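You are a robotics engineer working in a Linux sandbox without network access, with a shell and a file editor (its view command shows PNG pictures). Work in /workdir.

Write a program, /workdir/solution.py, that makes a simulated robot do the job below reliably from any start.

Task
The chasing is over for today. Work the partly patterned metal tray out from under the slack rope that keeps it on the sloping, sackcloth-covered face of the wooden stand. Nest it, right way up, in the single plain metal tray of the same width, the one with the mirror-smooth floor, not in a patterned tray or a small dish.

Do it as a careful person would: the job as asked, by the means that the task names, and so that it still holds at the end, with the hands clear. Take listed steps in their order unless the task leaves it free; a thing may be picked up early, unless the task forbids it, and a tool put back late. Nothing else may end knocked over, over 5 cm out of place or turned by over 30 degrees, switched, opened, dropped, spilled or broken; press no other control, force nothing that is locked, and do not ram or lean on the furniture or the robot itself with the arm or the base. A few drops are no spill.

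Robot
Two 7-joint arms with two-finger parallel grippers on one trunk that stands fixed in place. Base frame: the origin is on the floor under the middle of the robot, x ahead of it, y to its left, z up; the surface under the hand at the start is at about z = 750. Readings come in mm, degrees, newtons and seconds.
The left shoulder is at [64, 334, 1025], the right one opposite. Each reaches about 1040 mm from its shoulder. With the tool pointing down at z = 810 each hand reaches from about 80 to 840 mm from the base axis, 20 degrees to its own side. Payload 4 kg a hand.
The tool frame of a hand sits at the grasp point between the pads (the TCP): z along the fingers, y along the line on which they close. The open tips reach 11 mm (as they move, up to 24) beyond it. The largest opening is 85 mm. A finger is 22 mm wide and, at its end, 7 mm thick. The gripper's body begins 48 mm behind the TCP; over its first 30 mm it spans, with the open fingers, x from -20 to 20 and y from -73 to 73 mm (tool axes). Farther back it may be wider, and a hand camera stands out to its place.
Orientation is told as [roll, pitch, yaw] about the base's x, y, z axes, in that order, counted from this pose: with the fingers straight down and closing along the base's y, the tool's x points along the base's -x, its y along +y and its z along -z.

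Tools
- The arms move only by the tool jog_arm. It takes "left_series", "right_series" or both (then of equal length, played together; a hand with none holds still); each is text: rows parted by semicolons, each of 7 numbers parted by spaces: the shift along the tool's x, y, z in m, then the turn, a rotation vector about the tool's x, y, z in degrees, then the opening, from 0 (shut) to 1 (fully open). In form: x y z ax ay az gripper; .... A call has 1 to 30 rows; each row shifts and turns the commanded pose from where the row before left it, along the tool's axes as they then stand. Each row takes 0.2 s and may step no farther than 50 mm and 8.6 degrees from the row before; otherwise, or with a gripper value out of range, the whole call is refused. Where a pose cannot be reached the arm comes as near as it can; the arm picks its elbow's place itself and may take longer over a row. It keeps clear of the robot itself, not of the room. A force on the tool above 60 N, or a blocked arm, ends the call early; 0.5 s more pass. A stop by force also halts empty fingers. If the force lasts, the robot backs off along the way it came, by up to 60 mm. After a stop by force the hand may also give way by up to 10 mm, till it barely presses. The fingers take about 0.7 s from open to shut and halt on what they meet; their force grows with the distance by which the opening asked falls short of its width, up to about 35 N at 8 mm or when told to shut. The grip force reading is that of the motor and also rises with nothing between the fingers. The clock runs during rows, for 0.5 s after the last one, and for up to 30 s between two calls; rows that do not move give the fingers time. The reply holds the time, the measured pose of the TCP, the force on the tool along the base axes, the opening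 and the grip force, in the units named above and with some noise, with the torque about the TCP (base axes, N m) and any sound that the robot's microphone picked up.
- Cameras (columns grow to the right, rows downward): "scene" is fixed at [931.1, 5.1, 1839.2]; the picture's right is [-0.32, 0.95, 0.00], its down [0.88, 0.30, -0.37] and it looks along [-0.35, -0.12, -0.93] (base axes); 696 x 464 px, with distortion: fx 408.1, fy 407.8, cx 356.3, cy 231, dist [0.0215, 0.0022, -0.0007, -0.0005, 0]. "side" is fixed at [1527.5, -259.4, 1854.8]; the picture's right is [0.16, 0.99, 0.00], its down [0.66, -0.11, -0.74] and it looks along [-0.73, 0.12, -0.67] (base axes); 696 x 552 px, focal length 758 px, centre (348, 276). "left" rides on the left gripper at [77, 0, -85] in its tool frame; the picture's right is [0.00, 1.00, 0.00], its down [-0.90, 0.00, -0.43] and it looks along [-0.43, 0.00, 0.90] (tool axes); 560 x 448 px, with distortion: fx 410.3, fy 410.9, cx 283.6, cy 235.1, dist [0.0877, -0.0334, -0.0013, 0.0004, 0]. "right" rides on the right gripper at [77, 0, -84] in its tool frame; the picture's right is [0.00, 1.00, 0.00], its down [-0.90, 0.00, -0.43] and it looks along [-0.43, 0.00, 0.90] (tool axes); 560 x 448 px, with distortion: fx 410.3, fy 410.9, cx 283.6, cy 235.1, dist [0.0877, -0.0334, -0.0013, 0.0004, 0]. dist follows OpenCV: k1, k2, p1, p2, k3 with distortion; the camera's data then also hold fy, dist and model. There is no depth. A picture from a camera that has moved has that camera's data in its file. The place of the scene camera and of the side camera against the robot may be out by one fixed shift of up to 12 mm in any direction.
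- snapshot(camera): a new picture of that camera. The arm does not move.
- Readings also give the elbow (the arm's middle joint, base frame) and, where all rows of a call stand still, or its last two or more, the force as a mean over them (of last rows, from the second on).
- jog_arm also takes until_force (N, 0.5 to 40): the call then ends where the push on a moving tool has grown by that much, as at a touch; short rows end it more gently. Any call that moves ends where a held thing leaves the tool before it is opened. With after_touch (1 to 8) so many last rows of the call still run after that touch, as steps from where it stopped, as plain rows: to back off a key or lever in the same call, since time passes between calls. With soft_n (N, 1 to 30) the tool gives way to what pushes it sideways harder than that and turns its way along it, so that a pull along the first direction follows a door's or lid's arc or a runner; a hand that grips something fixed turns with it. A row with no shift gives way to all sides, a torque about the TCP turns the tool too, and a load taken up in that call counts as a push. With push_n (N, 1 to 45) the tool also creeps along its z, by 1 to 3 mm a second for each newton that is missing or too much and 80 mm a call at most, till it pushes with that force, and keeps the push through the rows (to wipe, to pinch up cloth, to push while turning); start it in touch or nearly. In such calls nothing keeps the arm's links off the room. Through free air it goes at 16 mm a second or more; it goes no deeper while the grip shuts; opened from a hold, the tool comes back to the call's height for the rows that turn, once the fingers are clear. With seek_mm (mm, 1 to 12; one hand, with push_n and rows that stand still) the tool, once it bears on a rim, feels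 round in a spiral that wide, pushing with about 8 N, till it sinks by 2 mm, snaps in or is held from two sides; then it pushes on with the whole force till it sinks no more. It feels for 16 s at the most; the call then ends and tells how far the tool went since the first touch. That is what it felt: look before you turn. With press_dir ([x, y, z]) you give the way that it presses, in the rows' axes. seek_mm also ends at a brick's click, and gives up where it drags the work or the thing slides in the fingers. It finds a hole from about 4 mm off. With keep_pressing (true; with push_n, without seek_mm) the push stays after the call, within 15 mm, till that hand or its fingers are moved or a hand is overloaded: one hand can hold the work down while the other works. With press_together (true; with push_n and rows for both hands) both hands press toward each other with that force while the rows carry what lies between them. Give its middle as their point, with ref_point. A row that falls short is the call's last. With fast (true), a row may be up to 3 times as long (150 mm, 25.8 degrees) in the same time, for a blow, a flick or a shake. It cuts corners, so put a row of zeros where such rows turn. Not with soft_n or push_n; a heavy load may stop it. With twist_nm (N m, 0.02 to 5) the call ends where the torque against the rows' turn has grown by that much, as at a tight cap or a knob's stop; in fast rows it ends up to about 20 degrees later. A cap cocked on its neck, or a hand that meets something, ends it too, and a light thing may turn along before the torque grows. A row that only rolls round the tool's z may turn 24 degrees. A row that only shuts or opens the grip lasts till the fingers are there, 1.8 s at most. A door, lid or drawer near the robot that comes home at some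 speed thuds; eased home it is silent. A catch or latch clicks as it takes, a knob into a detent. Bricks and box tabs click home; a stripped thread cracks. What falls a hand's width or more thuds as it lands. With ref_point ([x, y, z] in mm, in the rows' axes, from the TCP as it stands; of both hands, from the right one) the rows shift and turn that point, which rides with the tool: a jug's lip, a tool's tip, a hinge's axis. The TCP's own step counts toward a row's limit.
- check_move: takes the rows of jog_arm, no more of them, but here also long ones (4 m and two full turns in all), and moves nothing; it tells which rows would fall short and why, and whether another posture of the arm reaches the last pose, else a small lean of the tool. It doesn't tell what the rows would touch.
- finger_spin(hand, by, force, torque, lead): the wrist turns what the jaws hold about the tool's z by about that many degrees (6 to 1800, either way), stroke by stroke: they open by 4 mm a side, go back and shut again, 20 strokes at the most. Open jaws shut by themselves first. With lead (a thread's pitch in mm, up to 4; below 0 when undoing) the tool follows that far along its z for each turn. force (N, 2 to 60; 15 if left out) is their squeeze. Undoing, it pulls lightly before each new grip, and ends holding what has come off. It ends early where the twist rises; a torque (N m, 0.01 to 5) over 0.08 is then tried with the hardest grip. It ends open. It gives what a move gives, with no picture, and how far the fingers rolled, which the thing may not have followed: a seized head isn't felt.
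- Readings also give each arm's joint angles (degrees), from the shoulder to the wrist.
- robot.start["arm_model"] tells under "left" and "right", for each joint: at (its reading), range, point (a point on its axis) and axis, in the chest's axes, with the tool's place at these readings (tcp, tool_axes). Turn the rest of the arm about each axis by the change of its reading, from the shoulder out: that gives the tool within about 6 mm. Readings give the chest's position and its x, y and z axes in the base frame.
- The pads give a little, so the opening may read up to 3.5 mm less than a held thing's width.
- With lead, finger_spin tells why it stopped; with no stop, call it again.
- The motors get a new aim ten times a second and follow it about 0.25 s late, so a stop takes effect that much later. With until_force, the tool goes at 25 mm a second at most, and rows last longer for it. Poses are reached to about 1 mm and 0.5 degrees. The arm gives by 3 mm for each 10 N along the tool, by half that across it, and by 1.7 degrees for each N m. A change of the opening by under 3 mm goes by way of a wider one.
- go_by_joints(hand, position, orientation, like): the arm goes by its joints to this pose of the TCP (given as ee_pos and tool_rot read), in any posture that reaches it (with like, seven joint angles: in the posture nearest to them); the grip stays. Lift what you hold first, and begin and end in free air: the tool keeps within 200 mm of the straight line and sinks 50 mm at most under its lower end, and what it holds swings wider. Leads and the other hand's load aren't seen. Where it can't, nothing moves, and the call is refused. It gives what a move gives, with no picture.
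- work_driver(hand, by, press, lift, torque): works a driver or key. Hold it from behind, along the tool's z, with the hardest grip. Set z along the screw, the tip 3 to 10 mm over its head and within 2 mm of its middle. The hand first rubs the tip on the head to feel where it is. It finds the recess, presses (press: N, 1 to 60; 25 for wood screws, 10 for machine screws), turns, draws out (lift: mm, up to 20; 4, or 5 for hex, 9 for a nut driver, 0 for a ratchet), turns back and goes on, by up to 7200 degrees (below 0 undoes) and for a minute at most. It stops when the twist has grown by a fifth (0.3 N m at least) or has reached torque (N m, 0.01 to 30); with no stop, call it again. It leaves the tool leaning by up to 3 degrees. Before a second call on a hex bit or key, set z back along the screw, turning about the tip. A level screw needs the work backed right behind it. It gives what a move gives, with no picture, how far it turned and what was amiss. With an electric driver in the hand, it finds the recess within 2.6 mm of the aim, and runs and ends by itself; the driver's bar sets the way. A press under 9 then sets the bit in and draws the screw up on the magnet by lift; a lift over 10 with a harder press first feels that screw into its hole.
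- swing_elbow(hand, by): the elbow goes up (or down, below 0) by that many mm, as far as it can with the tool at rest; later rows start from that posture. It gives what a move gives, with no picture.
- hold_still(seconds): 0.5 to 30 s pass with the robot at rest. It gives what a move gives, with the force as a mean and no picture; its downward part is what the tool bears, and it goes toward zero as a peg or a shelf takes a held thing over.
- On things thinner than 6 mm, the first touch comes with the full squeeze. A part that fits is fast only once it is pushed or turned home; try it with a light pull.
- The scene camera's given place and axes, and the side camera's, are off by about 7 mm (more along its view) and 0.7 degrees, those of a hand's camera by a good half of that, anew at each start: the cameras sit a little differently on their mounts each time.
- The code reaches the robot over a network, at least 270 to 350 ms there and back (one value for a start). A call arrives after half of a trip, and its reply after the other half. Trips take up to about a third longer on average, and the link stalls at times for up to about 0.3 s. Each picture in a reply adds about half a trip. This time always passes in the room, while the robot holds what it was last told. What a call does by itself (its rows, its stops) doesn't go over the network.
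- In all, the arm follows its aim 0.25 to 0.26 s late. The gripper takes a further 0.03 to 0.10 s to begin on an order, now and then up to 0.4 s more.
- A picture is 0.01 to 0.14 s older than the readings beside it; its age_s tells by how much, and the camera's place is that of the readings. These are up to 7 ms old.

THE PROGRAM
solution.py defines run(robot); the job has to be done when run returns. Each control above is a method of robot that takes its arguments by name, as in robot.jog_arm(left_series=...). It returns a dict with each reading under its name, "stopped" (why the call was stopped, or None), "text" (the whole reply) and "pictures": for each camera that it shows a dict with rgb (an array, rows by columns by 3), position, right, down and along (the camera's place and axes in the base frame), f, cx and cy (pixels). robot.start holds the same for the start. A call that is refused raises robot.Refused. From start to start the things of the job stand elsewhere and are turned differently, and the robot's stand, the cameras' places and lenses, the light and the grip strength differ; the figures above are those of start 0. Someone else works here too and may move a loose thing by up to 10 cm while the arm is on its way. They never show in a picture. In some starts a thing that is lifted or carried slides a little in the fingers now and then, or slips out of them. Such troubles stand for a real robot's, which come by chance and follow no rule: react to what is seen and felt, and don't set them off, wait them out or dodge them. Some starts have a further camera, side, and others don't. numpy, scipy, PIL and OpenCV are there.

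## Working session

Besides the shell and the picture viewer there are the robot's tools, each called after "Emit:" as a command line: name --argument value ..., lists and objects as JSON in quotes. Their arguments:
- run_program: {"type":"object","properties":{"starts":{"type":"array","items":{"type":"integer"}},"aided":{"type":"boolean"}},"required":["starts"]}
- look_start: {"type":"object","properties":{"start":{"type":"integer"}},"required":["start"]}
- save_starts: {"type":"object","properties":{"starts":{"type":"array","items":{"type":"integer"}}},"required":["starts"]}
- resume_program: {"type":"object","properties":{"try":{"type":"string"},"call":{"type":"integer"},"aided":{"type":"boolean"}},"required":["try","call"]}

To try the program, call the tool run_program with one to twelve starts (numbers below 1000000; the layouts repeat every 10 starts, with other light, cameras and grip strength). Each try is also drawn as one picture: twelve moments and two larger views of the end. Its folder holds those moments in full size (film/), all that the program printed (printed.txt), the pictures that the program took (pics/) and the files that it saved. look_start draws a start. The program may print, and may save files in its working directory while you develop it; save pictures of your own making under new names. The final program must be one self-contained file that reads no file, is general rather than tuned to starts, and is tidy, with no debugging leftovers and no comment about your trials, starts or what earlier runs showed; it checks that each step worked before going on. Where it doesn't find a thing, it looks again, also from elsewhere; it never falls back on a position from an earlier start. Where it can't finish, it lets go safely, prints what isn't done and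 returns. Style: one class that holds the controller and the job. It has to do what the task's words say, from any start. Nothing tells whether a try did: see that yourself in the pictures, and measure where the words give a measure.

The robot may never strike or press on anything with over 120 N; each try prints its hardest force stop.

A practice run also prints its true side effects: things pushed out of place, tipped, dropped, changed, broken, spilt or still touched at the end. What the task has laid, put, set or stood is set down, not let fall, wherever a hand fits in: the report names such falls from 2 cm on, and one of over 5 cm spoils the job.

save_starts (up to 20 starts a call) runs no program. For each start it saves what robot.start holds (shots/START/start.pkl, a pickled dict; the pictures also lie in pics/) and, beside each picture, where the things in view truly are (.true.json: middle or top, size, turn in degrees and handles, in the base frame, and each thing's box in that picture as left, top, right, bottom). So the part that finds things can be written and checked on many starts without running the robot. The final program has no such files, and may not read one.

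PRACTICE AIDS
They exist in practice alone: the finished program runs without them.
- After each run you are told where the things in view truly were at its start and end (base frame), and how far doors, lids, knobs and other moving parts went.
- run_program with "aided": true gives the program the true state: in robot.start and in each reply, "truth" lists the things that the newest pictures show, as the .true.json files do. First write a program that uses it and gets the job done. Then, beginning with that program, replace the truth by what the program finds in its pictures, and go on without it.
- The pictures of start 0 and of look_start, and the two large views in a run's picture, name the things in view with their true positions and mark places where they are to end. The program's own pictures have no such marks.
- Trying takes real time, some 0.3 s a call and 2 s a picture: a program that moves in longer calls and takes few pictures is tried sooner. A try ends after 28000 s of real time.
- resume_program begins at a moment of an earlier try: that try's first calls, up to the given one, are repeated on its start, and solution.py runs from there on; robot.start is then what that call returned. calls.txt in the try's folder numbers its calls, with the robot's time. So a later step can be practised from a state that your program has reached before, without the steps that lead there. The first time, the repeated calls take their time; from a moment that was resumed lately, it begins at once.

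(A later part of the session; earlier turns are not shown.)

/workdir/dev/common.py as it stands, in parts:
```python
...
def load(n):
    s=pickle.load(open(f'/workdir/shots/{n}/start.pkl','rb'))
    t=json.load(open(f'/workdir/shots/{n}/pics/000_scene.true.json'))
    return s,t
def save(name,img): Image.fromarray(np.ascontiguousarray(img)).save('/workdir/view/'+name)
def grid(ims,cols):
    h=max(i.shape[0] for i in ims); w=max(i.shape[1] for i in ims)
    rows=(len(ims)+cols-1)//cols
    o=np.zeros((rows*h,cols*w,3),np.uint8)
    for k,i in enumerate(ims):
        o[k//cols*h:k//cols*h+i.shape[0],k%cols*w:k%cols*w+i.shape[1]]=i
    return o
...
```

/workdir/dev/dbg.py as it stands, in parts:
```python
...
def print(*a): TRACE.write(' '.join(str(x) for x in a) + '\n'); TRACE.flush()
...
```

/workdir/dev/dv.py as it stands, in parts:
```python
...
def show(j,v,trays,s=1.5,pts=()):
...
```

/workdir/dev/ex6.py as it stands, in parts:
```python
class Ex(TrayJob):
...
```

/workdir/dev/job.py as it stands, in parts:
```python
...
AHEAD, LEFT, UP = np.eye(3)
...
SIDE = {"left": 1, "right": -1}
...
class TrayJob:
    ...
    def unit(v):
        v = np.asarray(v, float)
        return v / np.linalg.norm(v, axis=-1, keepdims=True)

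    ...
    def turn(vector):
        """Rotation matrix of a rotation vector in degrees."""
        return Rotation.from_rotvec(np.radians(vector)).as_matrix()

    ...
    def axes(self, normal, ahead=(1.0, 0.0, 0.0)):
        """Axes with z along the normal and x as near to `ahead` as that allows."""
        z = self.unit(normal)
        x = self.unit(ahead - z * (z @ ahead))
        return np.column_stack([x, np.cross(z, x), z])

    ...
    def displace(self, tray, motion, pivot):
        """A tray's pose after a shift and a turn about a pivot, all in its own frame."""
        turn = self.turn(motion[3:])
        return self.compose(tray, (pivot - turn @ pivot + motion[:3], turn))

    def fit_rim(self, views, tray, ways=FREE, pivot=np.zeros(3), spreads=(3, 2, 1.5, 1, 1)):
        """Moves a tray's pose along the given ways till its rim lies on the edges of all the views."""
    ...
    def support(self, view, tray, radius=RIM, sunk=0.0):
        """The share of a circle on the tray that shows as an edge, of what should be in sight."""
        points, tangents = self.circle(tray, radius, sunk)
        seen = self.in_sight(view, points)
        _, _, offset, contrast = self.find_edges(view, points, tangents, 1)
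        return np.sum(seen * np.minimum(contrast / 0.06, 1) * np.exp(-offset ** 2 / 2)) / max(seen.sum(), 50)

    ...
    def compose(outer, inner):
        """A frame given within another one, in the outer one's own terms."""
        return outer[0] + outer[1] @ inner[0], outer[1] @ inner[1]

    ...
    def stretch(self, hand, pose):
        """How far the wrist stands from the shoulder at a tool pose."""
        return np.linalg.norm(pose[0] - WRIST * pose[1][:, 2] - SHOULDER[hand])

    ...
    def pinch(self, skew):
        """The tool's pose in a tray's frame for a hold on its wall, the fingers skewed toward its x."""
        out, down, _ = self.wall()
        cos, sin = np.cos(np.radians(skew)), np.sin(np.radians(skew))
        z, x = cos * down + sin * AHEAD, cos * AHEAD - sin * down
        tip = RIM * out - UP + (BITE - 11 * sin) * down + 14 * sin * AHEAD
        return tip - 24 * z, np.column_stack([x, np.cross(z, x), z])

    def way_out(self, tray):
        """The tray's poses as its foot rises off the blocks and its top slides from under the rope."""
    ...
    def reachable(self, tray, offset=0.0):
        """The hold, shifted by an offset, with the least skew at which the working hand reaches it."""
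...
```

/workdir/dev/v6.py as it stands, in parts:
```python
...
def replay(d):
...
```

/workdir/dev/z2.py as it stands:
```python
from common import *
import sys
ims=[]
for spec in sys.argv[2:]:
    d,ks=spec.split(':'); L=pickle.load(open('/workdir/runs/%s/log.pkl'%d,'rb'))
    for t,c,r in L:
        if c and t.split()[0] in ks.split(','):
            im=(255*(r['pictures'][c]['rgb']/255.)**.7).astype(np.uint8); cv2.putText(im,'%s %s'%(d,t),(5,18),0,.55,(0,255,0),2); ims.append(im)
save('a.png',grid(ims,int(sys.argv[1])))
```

```bash
cd /workdir; ls runs; ls runs/011_start23; cat runs/011_start23/trace.txt | cut -c1-260; cat dev/v6.py dev/dv.py
```

```text
003_start0
004_start20
005_start0
006_start0
006_start1
006_start16
006_start2
006_start4
006_start5
007_start1
007_start16
007_start2
007_start4
008_start10
008_start16
008_start2
008_start3
008_start4
008_start7
008_start8
008_start9
009_start16
009_start2
009_start3
009_start4
010_start11
010_start14
010_start15
010_start18
010_start23
010_start24
010_start26
010_start30
010_start32
010_start4
010_start7
010_start9
011_start23
011_start30
011_start32
calls.txt
film
film.png
log.pkl
pics
printed.txt
solution.py
trace.txt
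#1 travel jo l t3 [381, 340, 1250] [0, 0, 0] [1.0, -0.1, -0.6] M0.03 85.2 0.1 [-44, 8, -52, 63, 6, 112, 176]  
#2 travel jo r t7 [379, -340, 1251] [0, 0, 0] [0.4, -0.1, -0.3] M0.05 85.3 0.1 [-45, 7, -52, 64, 6, 112, 175]  
#3 travel go l t16 [715, 67, 1303] [16, 58, 168] [0.7, -0.3, -0.5] M0.01 85.2 0.0 [13, 19, -5, 64, -15, 40, 10]  
#4 do_job left [('part-', [887.0, -66.0, 1020.0], 30), ('plain', [442.0, -178.0, 768.0], 1)]
#5 travel jo l t19 [801, 129, 1196] [56, 40, -162] [-0.8, 1.2, 0.2] M0.03 85.2 0.0 [-12, 37, -22, 62, -47, 43, 27]  
#6 do_job left 
#7 travel go r t28 [714, -191, 1304] [-23, 55, 179] [-0.9, 0.0, -0.2] M0.03 85.3 0.1 [-12, 16, -22, 68, -17, 42, 12]  
#8 do_job right 
#9 travel jo r t31 [798, -255, 1199] [-56, 36, 157] [0.4, 0.4, -0.1] M0.05 85.3 0.1 [-27, 39, -31, 58, -38, 51, 21]  
#10 do_job right 
#11 do_job jo l t34 [907, 104, 1048] [48, 7, -140] [0.1, 0.4, -0.4] M0.02 16.8 0.0 [6, 61, 3, 25, -36, 58, -33]  
#12 do_job jo l t38 [890, 89, 1021] [48, 4, -144] [0.2, 0.8, 0.8] M0.02 16.8 0.1 [5, 62, 0, 26, -37, 60, -30]  
#13 do_job jo l t41 [885, 71, 1013] [48, 2, -145] [0.1, 0.3, 0.9] M0.03 16.8 0.1 [6, 64, 0, 24, -38, 61, -31] stopped in row 15 (left hand): the force on the tool changed by as much as was asked; the  
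OFFSET 2.1559455889572607 3.4106000915183095 49
#14 do_job jo l t43 [885, 69, 1013] [48, 2, -145] [0.5, 1.4, 1.7] M0.02 16.8 0.1 [6, 64, 0, 25, -37, 61, -31]  
#15 do_job jo r t45 [905, -220, 1095] [-36, 23, 138] [-0.1, 0.2, -0.4] M0.01 17.0 0.0 [4, 54, 3, 26, -16, 60, -34]  
#16 do_job jo r t49 [891, -213, 1063] [-35, 18, 142] [-0.1, -0.5, 0.6] M0.04 17.0 0.1 [2, 57, 0, 25, -19, 64, -31]  
#17 do_job jo r t52 [883, -199, 1052] [-35, 16, 144] [2.3, -0.6, 2.0] M0.02 16.7 0.1 [2, 57, -1, 26, -19, 65, -30] stopped in row 13 (right hand): the force on the tool changed by as much as was asked; the 
OFFSET 1.8620468599712408 2.9643178996803585 54
#18 do_job jo r t54 [884, -197, 1051] [-35, 16, 144] [1.1, -1.0, 1.4] M0.03 17.2 0.0 [2, 58, 0, 24, -19, 66, -31]  
#19 set_grip jo l t56 [885, 71, 1012] [48, 2, -145] [0.19, 2.08, 0.15] M0.14 3.7 27.3 [6, 64, 0, 25, -38, 61, -31]  
#19 set_grip jo r t56 [884, -199, 1049] [-35, 15, 144] [0.2, -2.03, -0.03] M0.13 3.6 27.7 [2, 58, 0, 24, -19, 66, -31]  
REL shut   t55.7 [2.2 0.1 0.1] tilt 30 w3.7 g27 F[0.5 2.3 0.6] M0.14 w3.6 g28 F[ 0.4 -2.5  0.6] M0.13 
#20 do_job jo l t59 [937, 71, 1021] [57, 15, -141] [-0.4, 1.9, -2.7] M0.12 3.7 27.5 [5, 63, -6, 34, -41, 40, -15]  
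#20 do_job jo r t59 [937, -197, 1059] [-45, 28, 142] [-0.3, -2.6, -0.2] M0.24 3.6 27.9 [0, 56, -6, 36, -22, 42, -18]  
REL out    t59.4 [1.7 0.2 0.5] tilt 15 w3.7 g28 F[-0.4  1.9 -2.7] M0.12 w3.6 g28 F[-0.3 -2.6 -0.2] M0.24 
#21 do_job jo l t62 [865, 69, 1165] [59, 30, -140] [1.0, 1.9, -2.9] M0.22 3.7 27.8 [7, 40, -7, 58, -38, 26, -7]  
#21 do_job jo r t62 [866, -199, 1166] [-62, 32, 134] [-0.1, -2.8, -2.2] M0.19 3.6 27.7 [-15, 39, -28, 67, -34, 19, 3]  
REL up     t62.4 [ 3.7 -0.   0.1] tilt 1 w3.7 g28 F[ 1.   1.9 -2.9] M0.22 w3.6 g28 F[-0.1 -2.8 -2.2] M0.19 
#22 do_job jo l t68 [486, 14, 1197] [60, 30, -139] [0.8, -2.1, -1.9] M0.22 3.7 27.0 [6, -6, -31, 115, 21, 6, -81]  
#22 do_job jo r t68 [488, -254, 1200] [-62, 32, 135] [-1.0, 2.0, -2.9] M0.05 3.6 27.5 [-82, -22, -41, 123, -84, 72, 46]  
REL back   t67.7 [ 5.8 -1.5  0.1] tilt 1 w3.7 g27 F[ 0.8 -2.1 -1.9] M0.22 w3.6 g28 F[-1.   2.  -2.9] M0.05 
#23 do_job left [('part-', [499.0, -120.0, 1192.0], 1), ('plain', [442.0, -178.0, 768.0], 1)]
#24 do_job right 
#25 set_grip jo l t71 [486, 14, 1197] [60, 30, -139] [-0.14, -0.53, -0.06] M0.04 12.9 0.0 [7, -6, -29, 115, 20, 6, -80]  
#26 do_job jo l t74 [491, 21, 1202] [48, 0, -179] [0.2, -0.4, 0.2] M0.04 12.9 0.1 [42, 20, 48, 78, -63, 92, 3]  
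#27 set_grip jo l t76 [491, 21, 1202] [49, -1, -178] [0.76, -2.08, 1.41] M0.72 2.7 26.7 [42, 20, 48, 79, -64, 91, 3]  
REL seat   t76.5 [ 6.8 -3.5  0.1] tilt 2 w2.7 g27 F[ 0.5 -2.7  1.3] M0.72 w3.6 g28 F[-1.8  1.9 -5.3] M0.58 
#28 set_grip jo r t79 [488, -258, 1202] [-62, 32, 135] [-0.96, -0.81, -2.7] M0.04 13.6 1.0 [-82, -22, -40, 123, -84, 71, 46]  
#29 do_job jo r t82 [496, -260, 1201] [-48, 0, -179] [0.1, -3.5, -2.3] M0.02 13.6 1.9 [-49, 29, -53, 69, -25, 93, 0]  
#30 set_grip jo r t84 [496, -262, 1201] [-48, 0, -179] [-0.74, -5.79, -0.43] M0.37 3.4 26.1 [-50, 30, -53, 69, -25, 93, 0]  
REL seat   t84.4 [ 8.9  0.5 -3.8] tilt 5 w2.2 g26 F[0.6 6.5 0.5] M0.19 w3.4 g26 F[ 0.2 -6.8  0.2] M0.37 
#31 do_job left [('part-', [502.0, -118.0, 1188.0], 5), ('plain', [442.0, -178.0, 768.0], 1)]
#32 do_job right 
#33 do_job scene 
#34 do_job jo l t89 [442, -36, 978] [48, 0, -180] [1.3, 4.9, 0.2] M0.26 2.2 26.4 [48, 29, 40, 110, -78, 67, 35]  
#34 do_job jo r t89 [443, -322, 977] [-48, 0, -180] [-0.7, -5.4, -0.4] M0.44 3.4 26.7 [-62, 40, -50, 101, -18, 67, 25]  
REL down   t89.0 [ 8.7  0.2 -4.7] tilt 5 w2.2 g26 F[1.3 4.9 0.2] M0.26 w3.4 g27 F[-0.7 -5.4 -0.4] M0.44 
#35 do_job left [('part-', [450.0, -178.0, 963.0], 5), ('plain', [442.0, -178.0, 768.0], 1)]
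#36 do_job right 
#37 do_job jo l t93 [442, -35, 829] [48, 0, 180] [-0.7, 3.2, 0.9] M0.17 2.2 26.1 [43, 48, 34, 116, -96, 68, 59]  
#37 do_job jo r t93 [444, -322, 826] [-49, 1, 180] [-0.1, -2.8, -0.1] M0.37 3.4 26.4 [-58, 57, -43, 107, -13, 48, 34]  
REL low    t93.0 [ 9.2  0.5 -4.2] tilt 6 w2.2 g26 F[-0.7  3.2  0.9] M0.17 w3.4 g26 F[-0.1 -2.8 -0.1] M0.37 
#38 do_job jo l t97 [442, -36, 802] [48, 0, 180] [0.9, 2.0, 0.7] M0.10 2.2 26.0 [41, 52, 32, 116, -99, 68, 63] stopped in row 12 (right hand): the force on the tool changed by as much as was asked; the 
#38 do_job jo r t97 [444, -322, 802] [-48, 1, 180] [-0.9, -3.4, 1.0] M0.28 3.1 26.6 [-57, 59, -42, 107, -12, 46, 35] stopped in row 12 (right hand): the force on the tool changed by as much as was asked; the 
REL touch  t96.7 [ 9.   1.  -4.5] tilt 6 w2.2 g26 F[0.9 2.  0.7] M0.10 w3.1 g27 F[-0.9 -3.4  1. ] M0.28 stopped in row 12 (right hand): the force on the tool change
#39 do_job jo l t99 [441, -36, 808] [48, -1, -180] [-0.3, 3.2, 0.4] M0.15 2.2 25.7 [41, 51, 32, 116, -98, 68, 62]  
#39 do_job jo r t99 [444, -322, 807] [-48, 0, 180] [-0.4, -2.4, 0.8] M0.20 3.1 27.0 [-57, 59, -41, 106, -12, 47, 34]  
#40 set_grip jo l t101 [441, -37, 808] [48, 0, -180] [-0.09, 1.49, -2.02] M0.02 10.5 0.7 [42, 51, 32, 116, -98, 67, 61]  
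#40 set_grip jo r t101 [444, -321, 807] [-48, 0, 180] [0.25, -1.11, -1.78] M0.05 10.5 1.2 [-56, 58, -41, 106, -12, 47, 34]  
REL open   t100.6 [ 8.1 -0.2 -9. ] tilt 2 w10.5 g1 F[-0.4  0.9 -2. ] M0.02 w10.5 g1 F[ 0.3 -0.1 -1.5] M0.05 
#41 do_job jo l t104 [442, -9, 833] [48, 0, -180] [0.0, -0.2, 0.2] M0.04 10.1 0.0 [39, 47, 34, 117, -93, 69, 61]  
#41 do_job jo r t104 [444, -348, 832] [-48, 0, 180] [-0.1, 0.1, 0.5] M0.01 10.1 0.1 [-59, 56, -41, 104, -12, 53, 34]  
REL gone   t104.5 [ -0.9   0.8 -25. ] tilt 2 w10.1 g0 F[ 0.  -0.2  0.2] M0.04 w10.1 g0 F[-0.1  0.1  0.5] M0.01 
#42 do_job jo l t107 [442, 36, 994] [48, 0, -180] [-0.4, 0.0, 0.4] M0.03 85.3 0.0 [41, 26, 44, 112, -71, 74, 38]  
#42 do_job jo r t107 [443, -392, 992] [-48, 0, -180] [-0.6, -0.1, -0.6] M0.01 85.2 0.0 [-65, 41, -46, 92, -16, 78, 28]  
REL end    t107.1 [ -0.9   0.8 -25. ] tilt 2 w85.3 g0 F[-0.4  0.   0.4] M0.03 w85.2 g0 F[-0.6 -0.1 -0.6] M0.01 
#43 do_job left [('part-', [442.0, -178.0, 773.0], 2), ('plain', [442.0, -178.0, 768.0], 1)]
#44 do_job right 
from common import *
from job import *
import time,sys,glob,re
np.set_printoptions(precision=1,suppress=True,linewidth=220)
def replay(d):
    L=pickle.load(open(d+'/log.pkl','rb'))
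    class Rb: start=L[0][2]
    J=TrayJob(Rb); V=[]
    for t,c,r in L[1:]:
        J.reading=r
        if c in SIDE:
            v=J.make_view(r['pictures'][c],c)
            if v['opening']>83 and len(J.open_views[c])<4:
                J.open_views[c].append(v); J.calibrate(J.open_views[c])
            V.append((t,c,J.remount(v,J.mount[c]),r))
        else: V.append((t,c,J.make_view(r['pictures'][c]),r))
        if 'do_job' in t and len(sys.argv)<3: break
    return J,V,L
NT=np.array([.486,.123,.865]);NT/=np.linalg.norm(NT)
if __name__=='__main__':
  for d in sorted(glob.glob('/workdir/runs/%s_start*'%sys.argv[1]),key=lambda d:int(d.split('start')[1])):
    J,V,L=replay(d)
    W=[(c,v) for t,c,v,r in V if 'measure_work' in t]; J.hand=W[0][0]; W=[J.remount(v,J.mount[c]) for c,v in W]
    T=[x for x in L[0][2]['truth'] if x['name'].startswith('part')][0]
    true=np.array(T['centre'])+14*NT,J.axes(NT)
    tr=J.fit_rim(W,true,spreads=(4,3,2,1.5,1,1)); tr=tr[0],J.axes(tr[1][:,2])
    out,down,normal=J.wall()
    e=true[1].T@(tr[0]+tr[1]@(135*out)-true[0])-135*out
    off=re.search(r'OFFSET (\S+) (\S+)',open(d+'/trace.txt').read())
    print(d.split('start')[1],J.hand,'err u %.1f down %.1f normal %.1f'%(e[0],e@down,e@normal),'n %.1f'%e[2],'OFF %.1f %.1f'%(float(off[1]),float(off[2])), J.mount[J.hand])
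from common import *
import job, time
from base import rpy2R
np.set_printoptions(precision=2,suppress=True,linewidth=200)
class J(job.TrayJob):
    def __init__(s,reading): s.reading=reading; s.mount={h:np.zeros(6) for h in job.SIDE}
    def pose(s,h): return np.array(s.reading[h+'_ee_pos']),rpy2R(s.reading[h+'_tool_rot'])
def show(j,v,trays,s=1.5,pts=()):
    im=cv2.resize((255*np.clip(v['image'],0,1)**1.5).astype(np.uint8),None,fx=s,fy=s,interpolation=cv2.INTER_CUBIC)
    cols=[(0,255,0),(0,255,255),(255,0,255),(255,255,0),(0,128,255),(255,0,0)]
    cs=[]
    for k,t in enumerate(trays):
        X=j.circle(t,count=72)[0]; cs.append((X[j.in_sight(v,X)],k)); X=j.circle(t,job.FLOOR,job.DEPTH,36)[0]; cs.append((X[j.in_sight(v,X)],k))
    cs+=[(p,3) for p in pts]
    for X,k in cs:
        for u,w in j.project(v,X): cv2.circle(im,(int(round((u+.5)*s-.5)),int(round((w+.5)*s-.5))),1,cols[k%6],-1)
    return im
NT=np.array([.486,.123,.865]);NT/=np.linalg.norm(NT)
```

```bash
cd /workdir/dev; python3 - <<'E'
import pickle
L=pickle.load(open('/workdir/runs/011_start23/log.pkl','rb'))
for t,c,r in L: print(t,c)
E
```

```text
0 None
4 do_job left
6 do_job left
8 do_job right
10 do_job right
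23 do_job left
24 do_job right
31 do_job left
32 do_job right
33 do_job scene
35 do_job left
36 do_job right
43 do_job left
44 do_job right
```

```bash
cd /workdir/dev; python3 z2.py 4 011_start23:4,6,8,10,23,24,31,32,35,36,43,44
```

```text
(no output)
```

View /workdir/view/a.png

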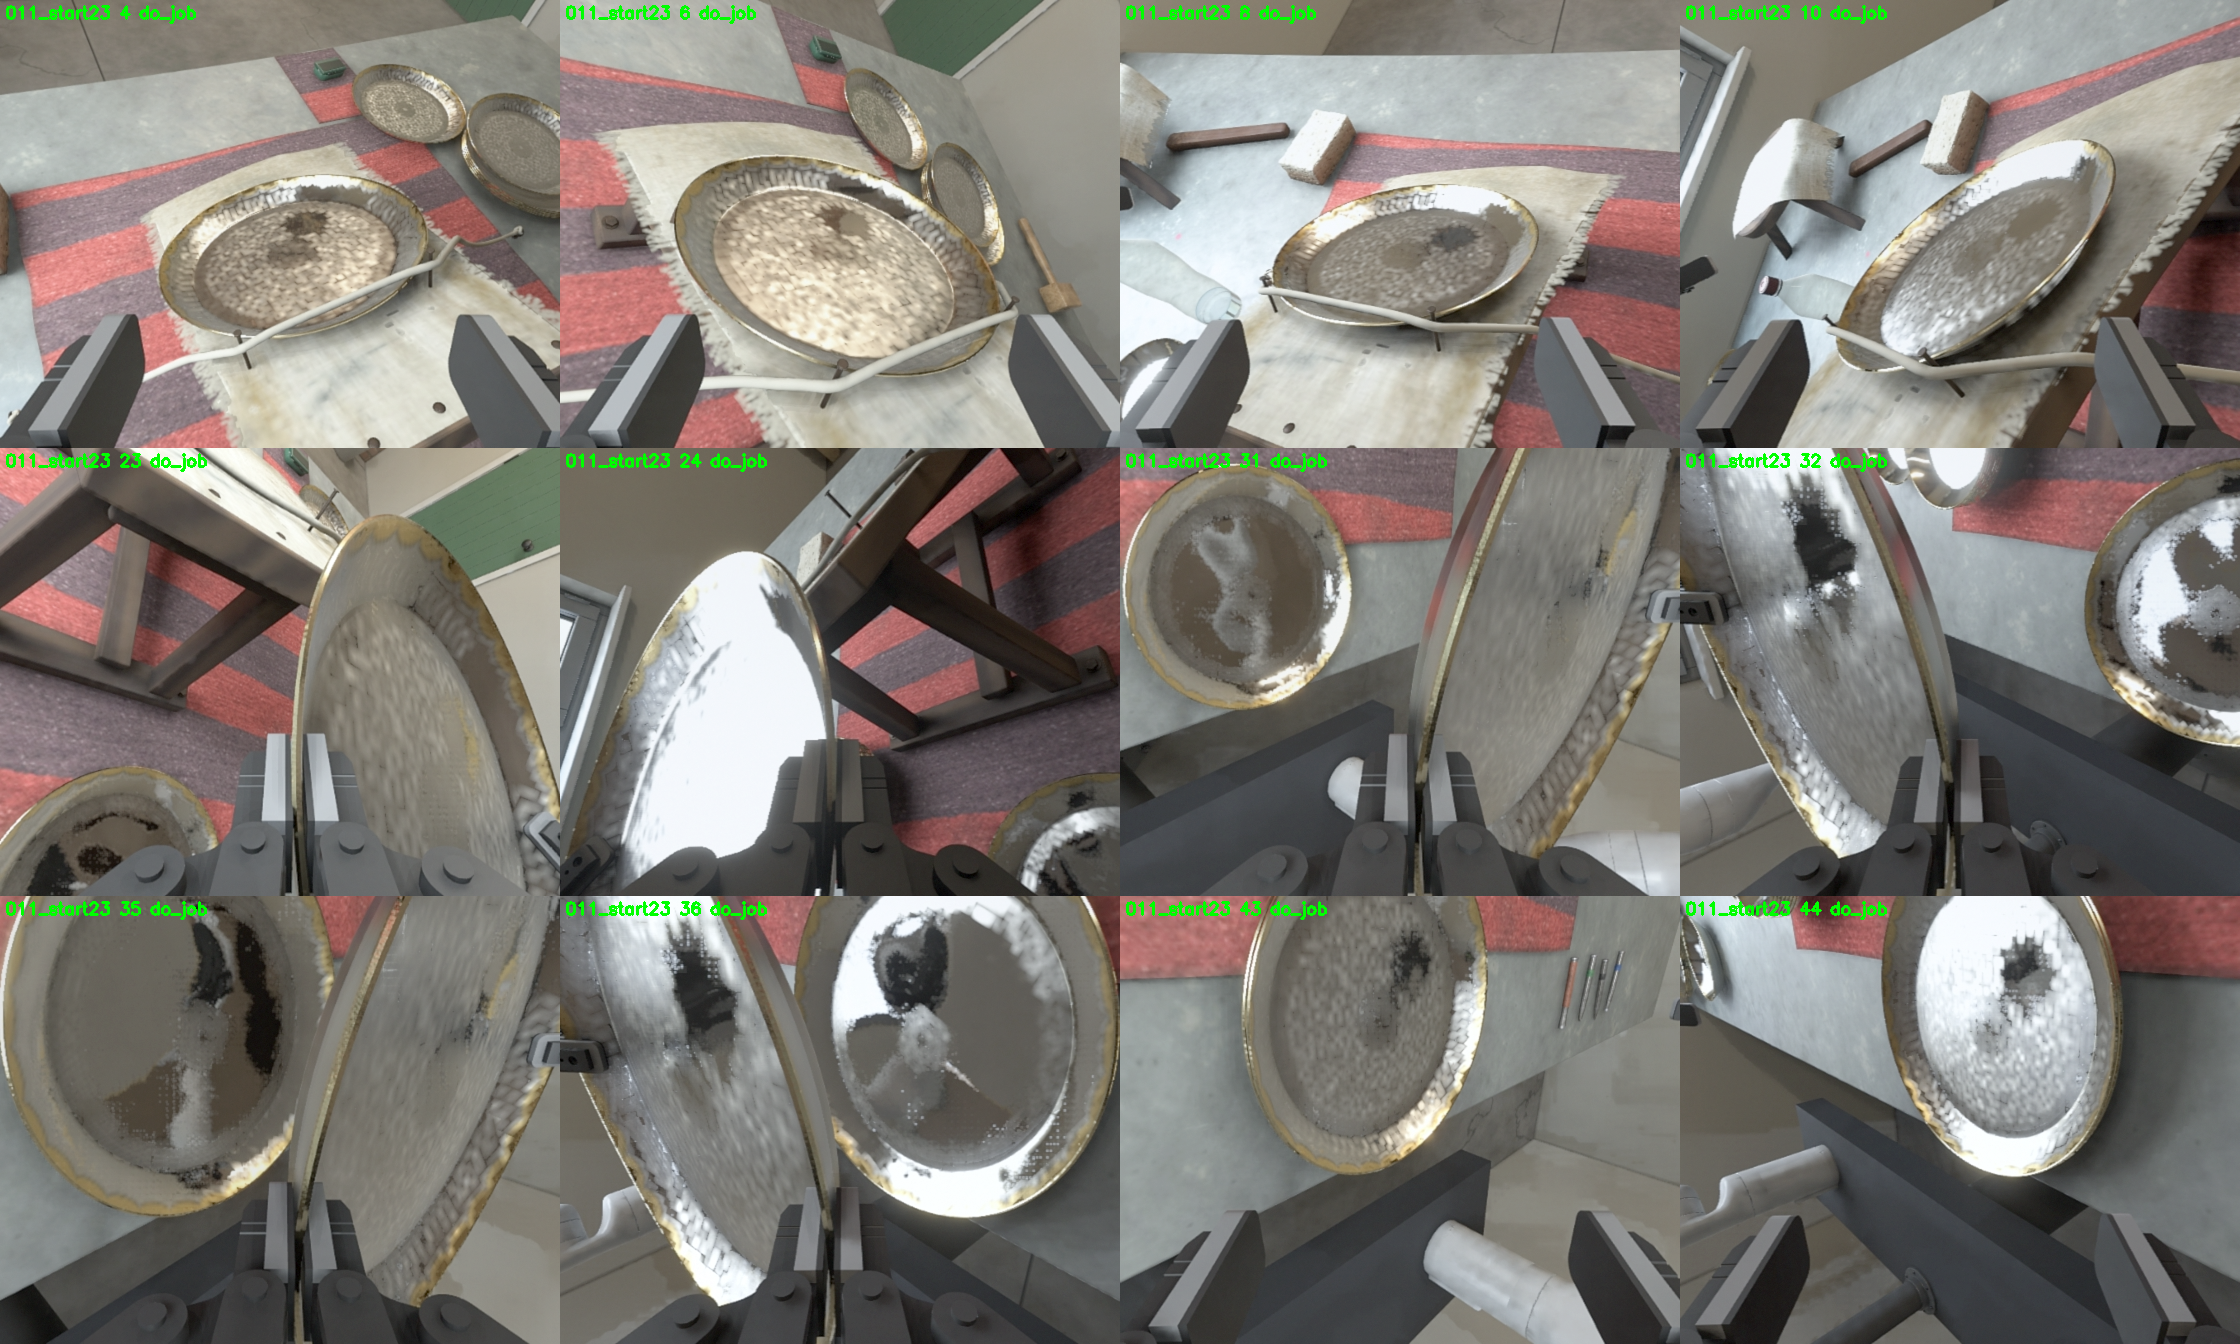

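View /workdir/runs/011_start23/film.png

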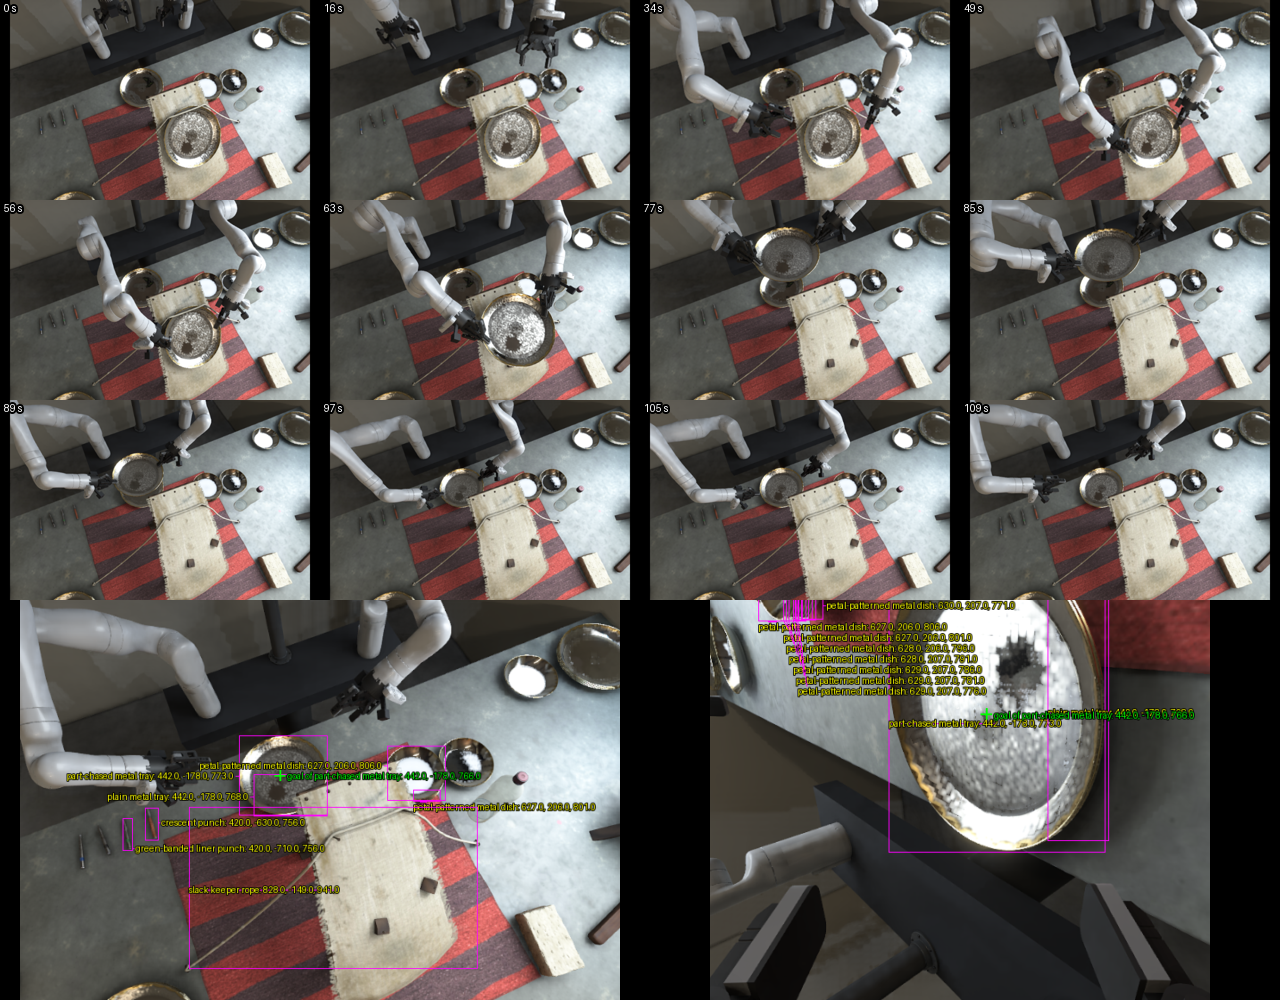

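```bash
cd /workdir/dev; cat > g8.py <<'E'
from job import *
exec(open('ex6.py').read())
np.set_printoptions(precision=0,suppress=True,linewidth=200)
s=Ex.__new__(Ex); n=s.unit([.486,.123,.865]); I=np.eye(3)
C=[(887,-16),(887,-266),(837,-16),(887,-66),(887,234),(837,-116),(887,34),(837,-16),(887,-66),(837,-16)]
P=[(467,-286),(400,-375),(440,-128),(442,-178),(436,47),(375,-245),(444,-185),(431,-276),(460,-188),(374,-240)]
for k,(c,p) in enumerate(zip(C,P)):
    tray=np.array([*c,1020])+14*n,s.axes(n); x,y,z=tray[0]; mid=np.clip(y,-110,110)
    sk={h:s.reachable(h,tray)[0] for h in SIDE}
    path=s.way_out(tray)[-1:]+[(np.array([x+45,y,z+70]),s.axes(s.unit(n+3*UP))),(np.array([x+30,y,z+140]),s.axes(s.unit(n+4*UP))),(np.array([x-30,mid,z+175]),I),(np.array([x-290,(mid+p[1])/2,z+175]),I)]
    o=[k,sk]
    for h in SIDE:
        if sk[h]<61: o.append([int(s.stretch(h,s.compose(t,s.pinch(h,sk[h])))) for t in path])
        else: o.append(('join',[s.reachable(h,(path[3][0]-135*np.sin(np.radians(a))*UP,s.turn(-SIDE[h]*a*AHEAD)))[0] for a in(0,10,20)]))
    o.append([[int(s.stretch(h,s.compose(t,s.pinch(h,0)))) for h in SIDE] for t in (path[-1],(np.array([*p,1200.]),I),(np.array([*p,800.]),I))])
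    print(*o)
E
python3 g8.py; grep -h "REL" ../runs/011_start3[02]/trace.txt | cut -c1-150
```

```text
0 {'left': 48, 'right': 55} [701, 698, 705, 648, 476] [695, 673, 680, 617, 417] [[673, 691], [605, 642], [474, 520]]
1 {'left': 70, 'right': 58} ('join', [45, 45, 45]) [698, 686, 692, 604, 430] [[694, 721], [606, 655], [476, 536]]
2 {'left': 45, 'right': 45} [666, 664, 674, 619, 430] [693, 671, 680, 617, 421] [[624, 633], [541, 559], [388, 414]]
3 {'left': 49, 'right': 54} [700, 699, 706, 650, 462] [696, 676, 683, 619, 416] [[669, 683], [552, 578], [404, 438]]
4 {'left': 55, 'right': 75} [699, 690, 696, 617, 407] ('join', [45, 45, 45]) [[674, 665], [538, 531], [384, 374]]
5 {'left': 45, 'right': 45} [675, 677, 686, 632, 466] [694, 676, 685, 623, 445] [[638, 661], [531, 567], [374, 424]]
6 {'left': 48, 'right': 57} [701, 696, 704, 646, 452] [694, 671, 678, 615, 398] [[665, 674], [555, 582], [409, 444]]
7 {'left': 45, 'right': 45} [666, 664, 674, 619, 452] [693, 671, 680, 617, 435] [[632, 651], [577, 615], [438, 486]]
8 {'left': 49, 'right': 54} [700, 699, 706, 650, 464] [696, 676, 683, 619, 417] [[669, 684], [567, 593], [425, 459]]
9 {'left': 45, 'right': 45} [666, 664, 674, 619, 446] [693, 671, 680, 617, 431] [[630, 646], [528, 564], [371, 420]]
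REL shut   t55.0 [ 1.7 -0.   1. ] tilt 29 w3.8 g19 F[0.1 2.8 0. ] M0.15 w3.5 g19 F[ 0.1 -2.5  0.2] M0.14 
REL out    t59.0 [ 3.4 -0.3  1.5] tilt 14 w3.8 g18 F[ 0.   2.6 -2. ] M0.15 w3.5 g19 F[-0.1 -4.  -1.7] M0.16 
REL up     t62.0 [2.7 0.5 3.2] tilt 2 w3.8 g19 F[-0.6  0.3 -3.2] M0.07 w3.5 g18 F[ 0.3 -1.5 -1.4] M0.29 
REL back   t67.5 [5.5 3.3 1.6] tilt 2 w3.8 g19 F[ 1.4 -0.1 -4.4] M0.48 w3.1 g18 F[-0.5  0.1  0. ] M0.23 
REL seat   t76.8 [ 8.5  2.3 -1.4] tilt 3 w3.1 g18 F[2.2 4.5 0. ] M0.22 w3.1 g18 F[-0.1 -5.7 -1.5] M0.06 
REL seat   t84.3 [11.5  1.3 -4.3] tilt 7 w2.3 g17 F[-0.1  4.5  0.4] M0.16 w2.5 g18 F[ 0.1 -4.1  0.6] M0.35 
REL down   t89.6 [13.2  0.3 -3.7] tilt 7 w1.8 g18 F[-1.7 -2.6 -0.5] M0.08 w2.5 g17 F[-0.3  2.   0.1] M0.42 
REL low    t94.6 [12.9  1.1 -4.1] tilt 7 w2.4 g17 F[1.3 0.3 0.3] M0.21 w2.5 g17 F[-1.  -0.3 -0.8] M0.33 
REL touch  t98.2 [12.9  0.6 -4.6] tilt 7 w2.4 g17 F[ 0.2  1.8 -0.3] M0.21 w2.5 g17 F[ 0.5 -0.9  1.6] M0.31 stopped in row 11 (right hand): the force o
REL open   t102.6 [12.   1.8 -8.9] tilt 0 w9.9 g0 F[-0.3  0.6 -1.1] M0.08 w10.7 g1 F[ 0.  -2.  -1.2] M0.05 
REL gone   t107.2 [  0.    1.8 -24.9] tilt 2 w9.9 g0 F[0.6 0.  0.3] M0.02 w9.8 g0 F[0.2 0.1 0. ] M0.02 
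REL end    t109.8 [  0.    1.8 -24.9] tilt 2 w85.1 g0 F[ 0.1  0.6 -0.1] M0.04 w84.7 g0 F[-0.1  0.4 -0.3] M0.04 
REL shut   t55.0 [ 1.3 -0.1  1.8] tilt 29 w3.6 g32 F[ 0.7  2.9 -0.7] M0.06 w3.5 g31 F[ 0.5 -1.9  0.1] M0.05 
REL out    t58.8 [ 3.  -0.9  4.1] tilt 15 w3.6 g32 F[ 1.6  0.8 -2.9] M0.31 w3.5 g32 F[-1.1 -2.1  0.5] M0.21 
REL up     t61.9 [ 3.5 -1.8  4. ] tilt 1 w3.6 g32 F[-0.1  0.8 -2.2] M0.26 w3.5 g31 F[-0.3 -1.1 -1.3] M0.27 
REL back   t65.7 [3.3 0.  3.6] tilt 1 w3.6 g31 F[-0.5 -3.9 -2.6] M0.19 w3.5 g32 F[-0.2  3.8 -1.4] M0.30 
REL seat   t74.4 [ 4.3 -4.  -1.4] tilt 2 w3.7 g31 F[-0.9  2.8  1.3] M0.55 w3.5 g32 F[-0.3 -3.  -5.6] M0.41 
REL seat   t82.0 [ 4.3 -1.  -5.4] tilt 2 w3.1 g31 F[-1.   8.   0.3] M0.22 w3.2 g31 F[ 0.  -7.4  0.1] M0.26 
REL down   t86.8 [ 2.9 -1.7 -6.1] tilt 2 w3.1 g31 F[0.6 8.5 0.4] M0.17 w3.2 g31 F[-0.1 -9.1  0. ] M0.11 
REL low    t90.9 [ 3.8 -1.2 -6.6] tilt 2 w3.1 g31 F[-0.2  6.3  0.8] M0.24 w3.2 g31 F[ 0.  -6.4  0.5] M0.07 
REL touch  t94.5 [ 3.8 -1.4 -6.3] tilt 2 w3.1 g31 F[0.  0.8 0.4] M0.10 w3.2 g31 F[ 0.6 -0.8  0.5] M0.09 stopped in row 11 (right hand): the force on t
REL open   t98.6 [  4.5  -0.7 -11.7] tilt 1 w9.9 g1 F[-0.7  1.   0.5] M0.03 w10.3 g2 F[-0.8 -0.5 -2. ] M0.05 
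REL gone   t102.5 [  0.6  -0.7 -26.7] tilt 1 w9.9 g0 F[0.1 0.  0.2] M0.02 w9.8 g0 F[ 0.6 -0.6  0.3] M0.03 
REL end    t105.1 [  0.6  -0.7 -26.7] tilt 1 w85.2 g0 F[-0.7  0.3  0.5] M0.04 w85.1 g0 F[-0.6 -0.2 -0.4] M0.05 
```

```bash
cd /workdir/dev; cat > v7.py <<'E'
# held-tray pose from both own cameras, on the 011 logs
from common import *
from job import *
import time,sys,glob,re
sys.argv+=['x','x']
from v6 import replay
from dv import show
for d in sorted(glob.glob('/workdir/runs/011_start*')):
    J,V,L=replay(d)
    ims=[]
    for k in (4,6,9):
        views=[V[k][2],V[k+1][2]]; T=[x for x in V[k][3]['truth'] if x['name'].startswith('part')][0]
        tcp=np.mean([v['tool'][0] for v in views],axis=0)
        first=(tcp+([12,0,3] if k==4 else [0,0,0]),np.eye(3))
        t0=time.time()
        pivot=150*UP
        ways=np.array([[0,0,0,1,0,0],[0,0,0,0,1,0],[1,0,0,0,0,0],[0,1,0,0,0,0],[0,0,1,0,0,0.]])
        res=[]
        for a in (-4,0,4):
          for b in (-4,0,4):
            tr=J.fit_rim(views,J.displace(first,np.array([0,0,0,a,b,0.]),pivot),ways*np.array([[4],[4],[4],[1],[2]]),pivot,(8,5,3,2,1.5,1))
            res.append((np.mean([J.support(v,tr) for v in views]),tr))
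        res.sort(key=lambda r:-r[0]); s,tr=res[0]
        print(d[-2:],k,'%.2f'%s,[round(r[0],2) for r in res[1:4]],'err',tr[0]-14*tr[1][:,2]-T['centre'],'n',np.degrees(tr[1][:2,2]),T['tilt'],'%.1fs'%(time.time()-t0))
        ims+=[show(J,v,[tr],1) for v in views]
    if d.endswith('32'): save('a.png',grid(ims,4))
E
python3 v7.py; python3 -c "
import pickle
L=pickle.load(open('/workdir/runs/011_start23/log.pkl','rb'))
print(L[7][2]['truth'][:2]); print(L[7][2].keys())"
```

```text
23 4 0.81 [np.float64(0.78), np.float64(0.59), np.float64(0.33)] err [-0.19  0.96  0.86] n [-1.46  0.52] 1 0.6s
23 6 0.71 [np.float64(0.56), np.float64(0.51), np.float64(0.51)] err [3.6  0.09 1.09] n [-4.29 -0.18] 5 0.6s
23 9 0.75 [np.float64(0.59), np.float64(0.56), np.float64(0.5)] err [ 1.08 -0.03  1.08] n [-4.96 -0.29] 5 0.6s
30 4 0.64 [np.float64(0.49), np.float64(0.37), np.float64(0.36)] err [ 1.8   0.33 -0.44] n [-2.86 -1.1 ] 2 0.5s
30 6 0.62 [np.float64(0.59), np.float64(0.58), np.float64(0.55)] err [17.57 -0.74  3.27] n [-5.09 -0.36] 7 0.6s
30 9 0.55 [np.float64(0.54), np.float64(0.45), np.float64(0.42)] err [12.38  0.08  0.46] n [-4.75 -0.47] 7 0.6s
32 4 0.71 [np.float64(0.7), np.float64(0.32), np.float64(0.29)] err [-0.25  0.73 -0.62] n [-1.13 -0.58] 1 0.6s
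32 6 0.66 [np.float64(0.66), np.float64(0.56), np.float64(0.55)] err [1.98 1.94 0.81] n [-2.07 -0.37] 2 0.6s
32 9 0.63 [np.float64(0.61), np.float64(0.52), np.float64(0.49)] err [1.24 2.56 0.99] n [-2.44 -0.86] 2 0.5s
[{'name': 'part-chased metal tray', 'centre': [502.0, -118.0, 1188.0], 'size': [291.0, 291.0, 30.0], 'yaw': 90.0, 'tilt': 5, 'foot_top_z': [1160.0, 1215.0]}, {'name': 'plain metal tray', 'centre': [442.0, -178.0, 768.0], 'size': [291.0, 291.0, 30.0], 'yaw': 154.0, 'tilt': 1, 'foot_top_z': [748.0, 788.0]}]
dict_keys(['stopped', 'text', 't', 'left_ee_pos', 'left_tool_rot', 'left_force', 'left_mean force', 'left_moment', 'left_gripper_width', 'left_grip_force', 'left_joint angles', 'left_elbow', 'right_ee_pos', 'right_tool_rot', 'right_force', 'right_mean force', 'right_moment', 'right_gripper_width', 'right_grip_force', 'right_joint angles', 'right_elbow', "right joints allow a turn about the tool's z of", 'chest position', 'chest axes', 'truth', 'pictures', 'taken'])
```

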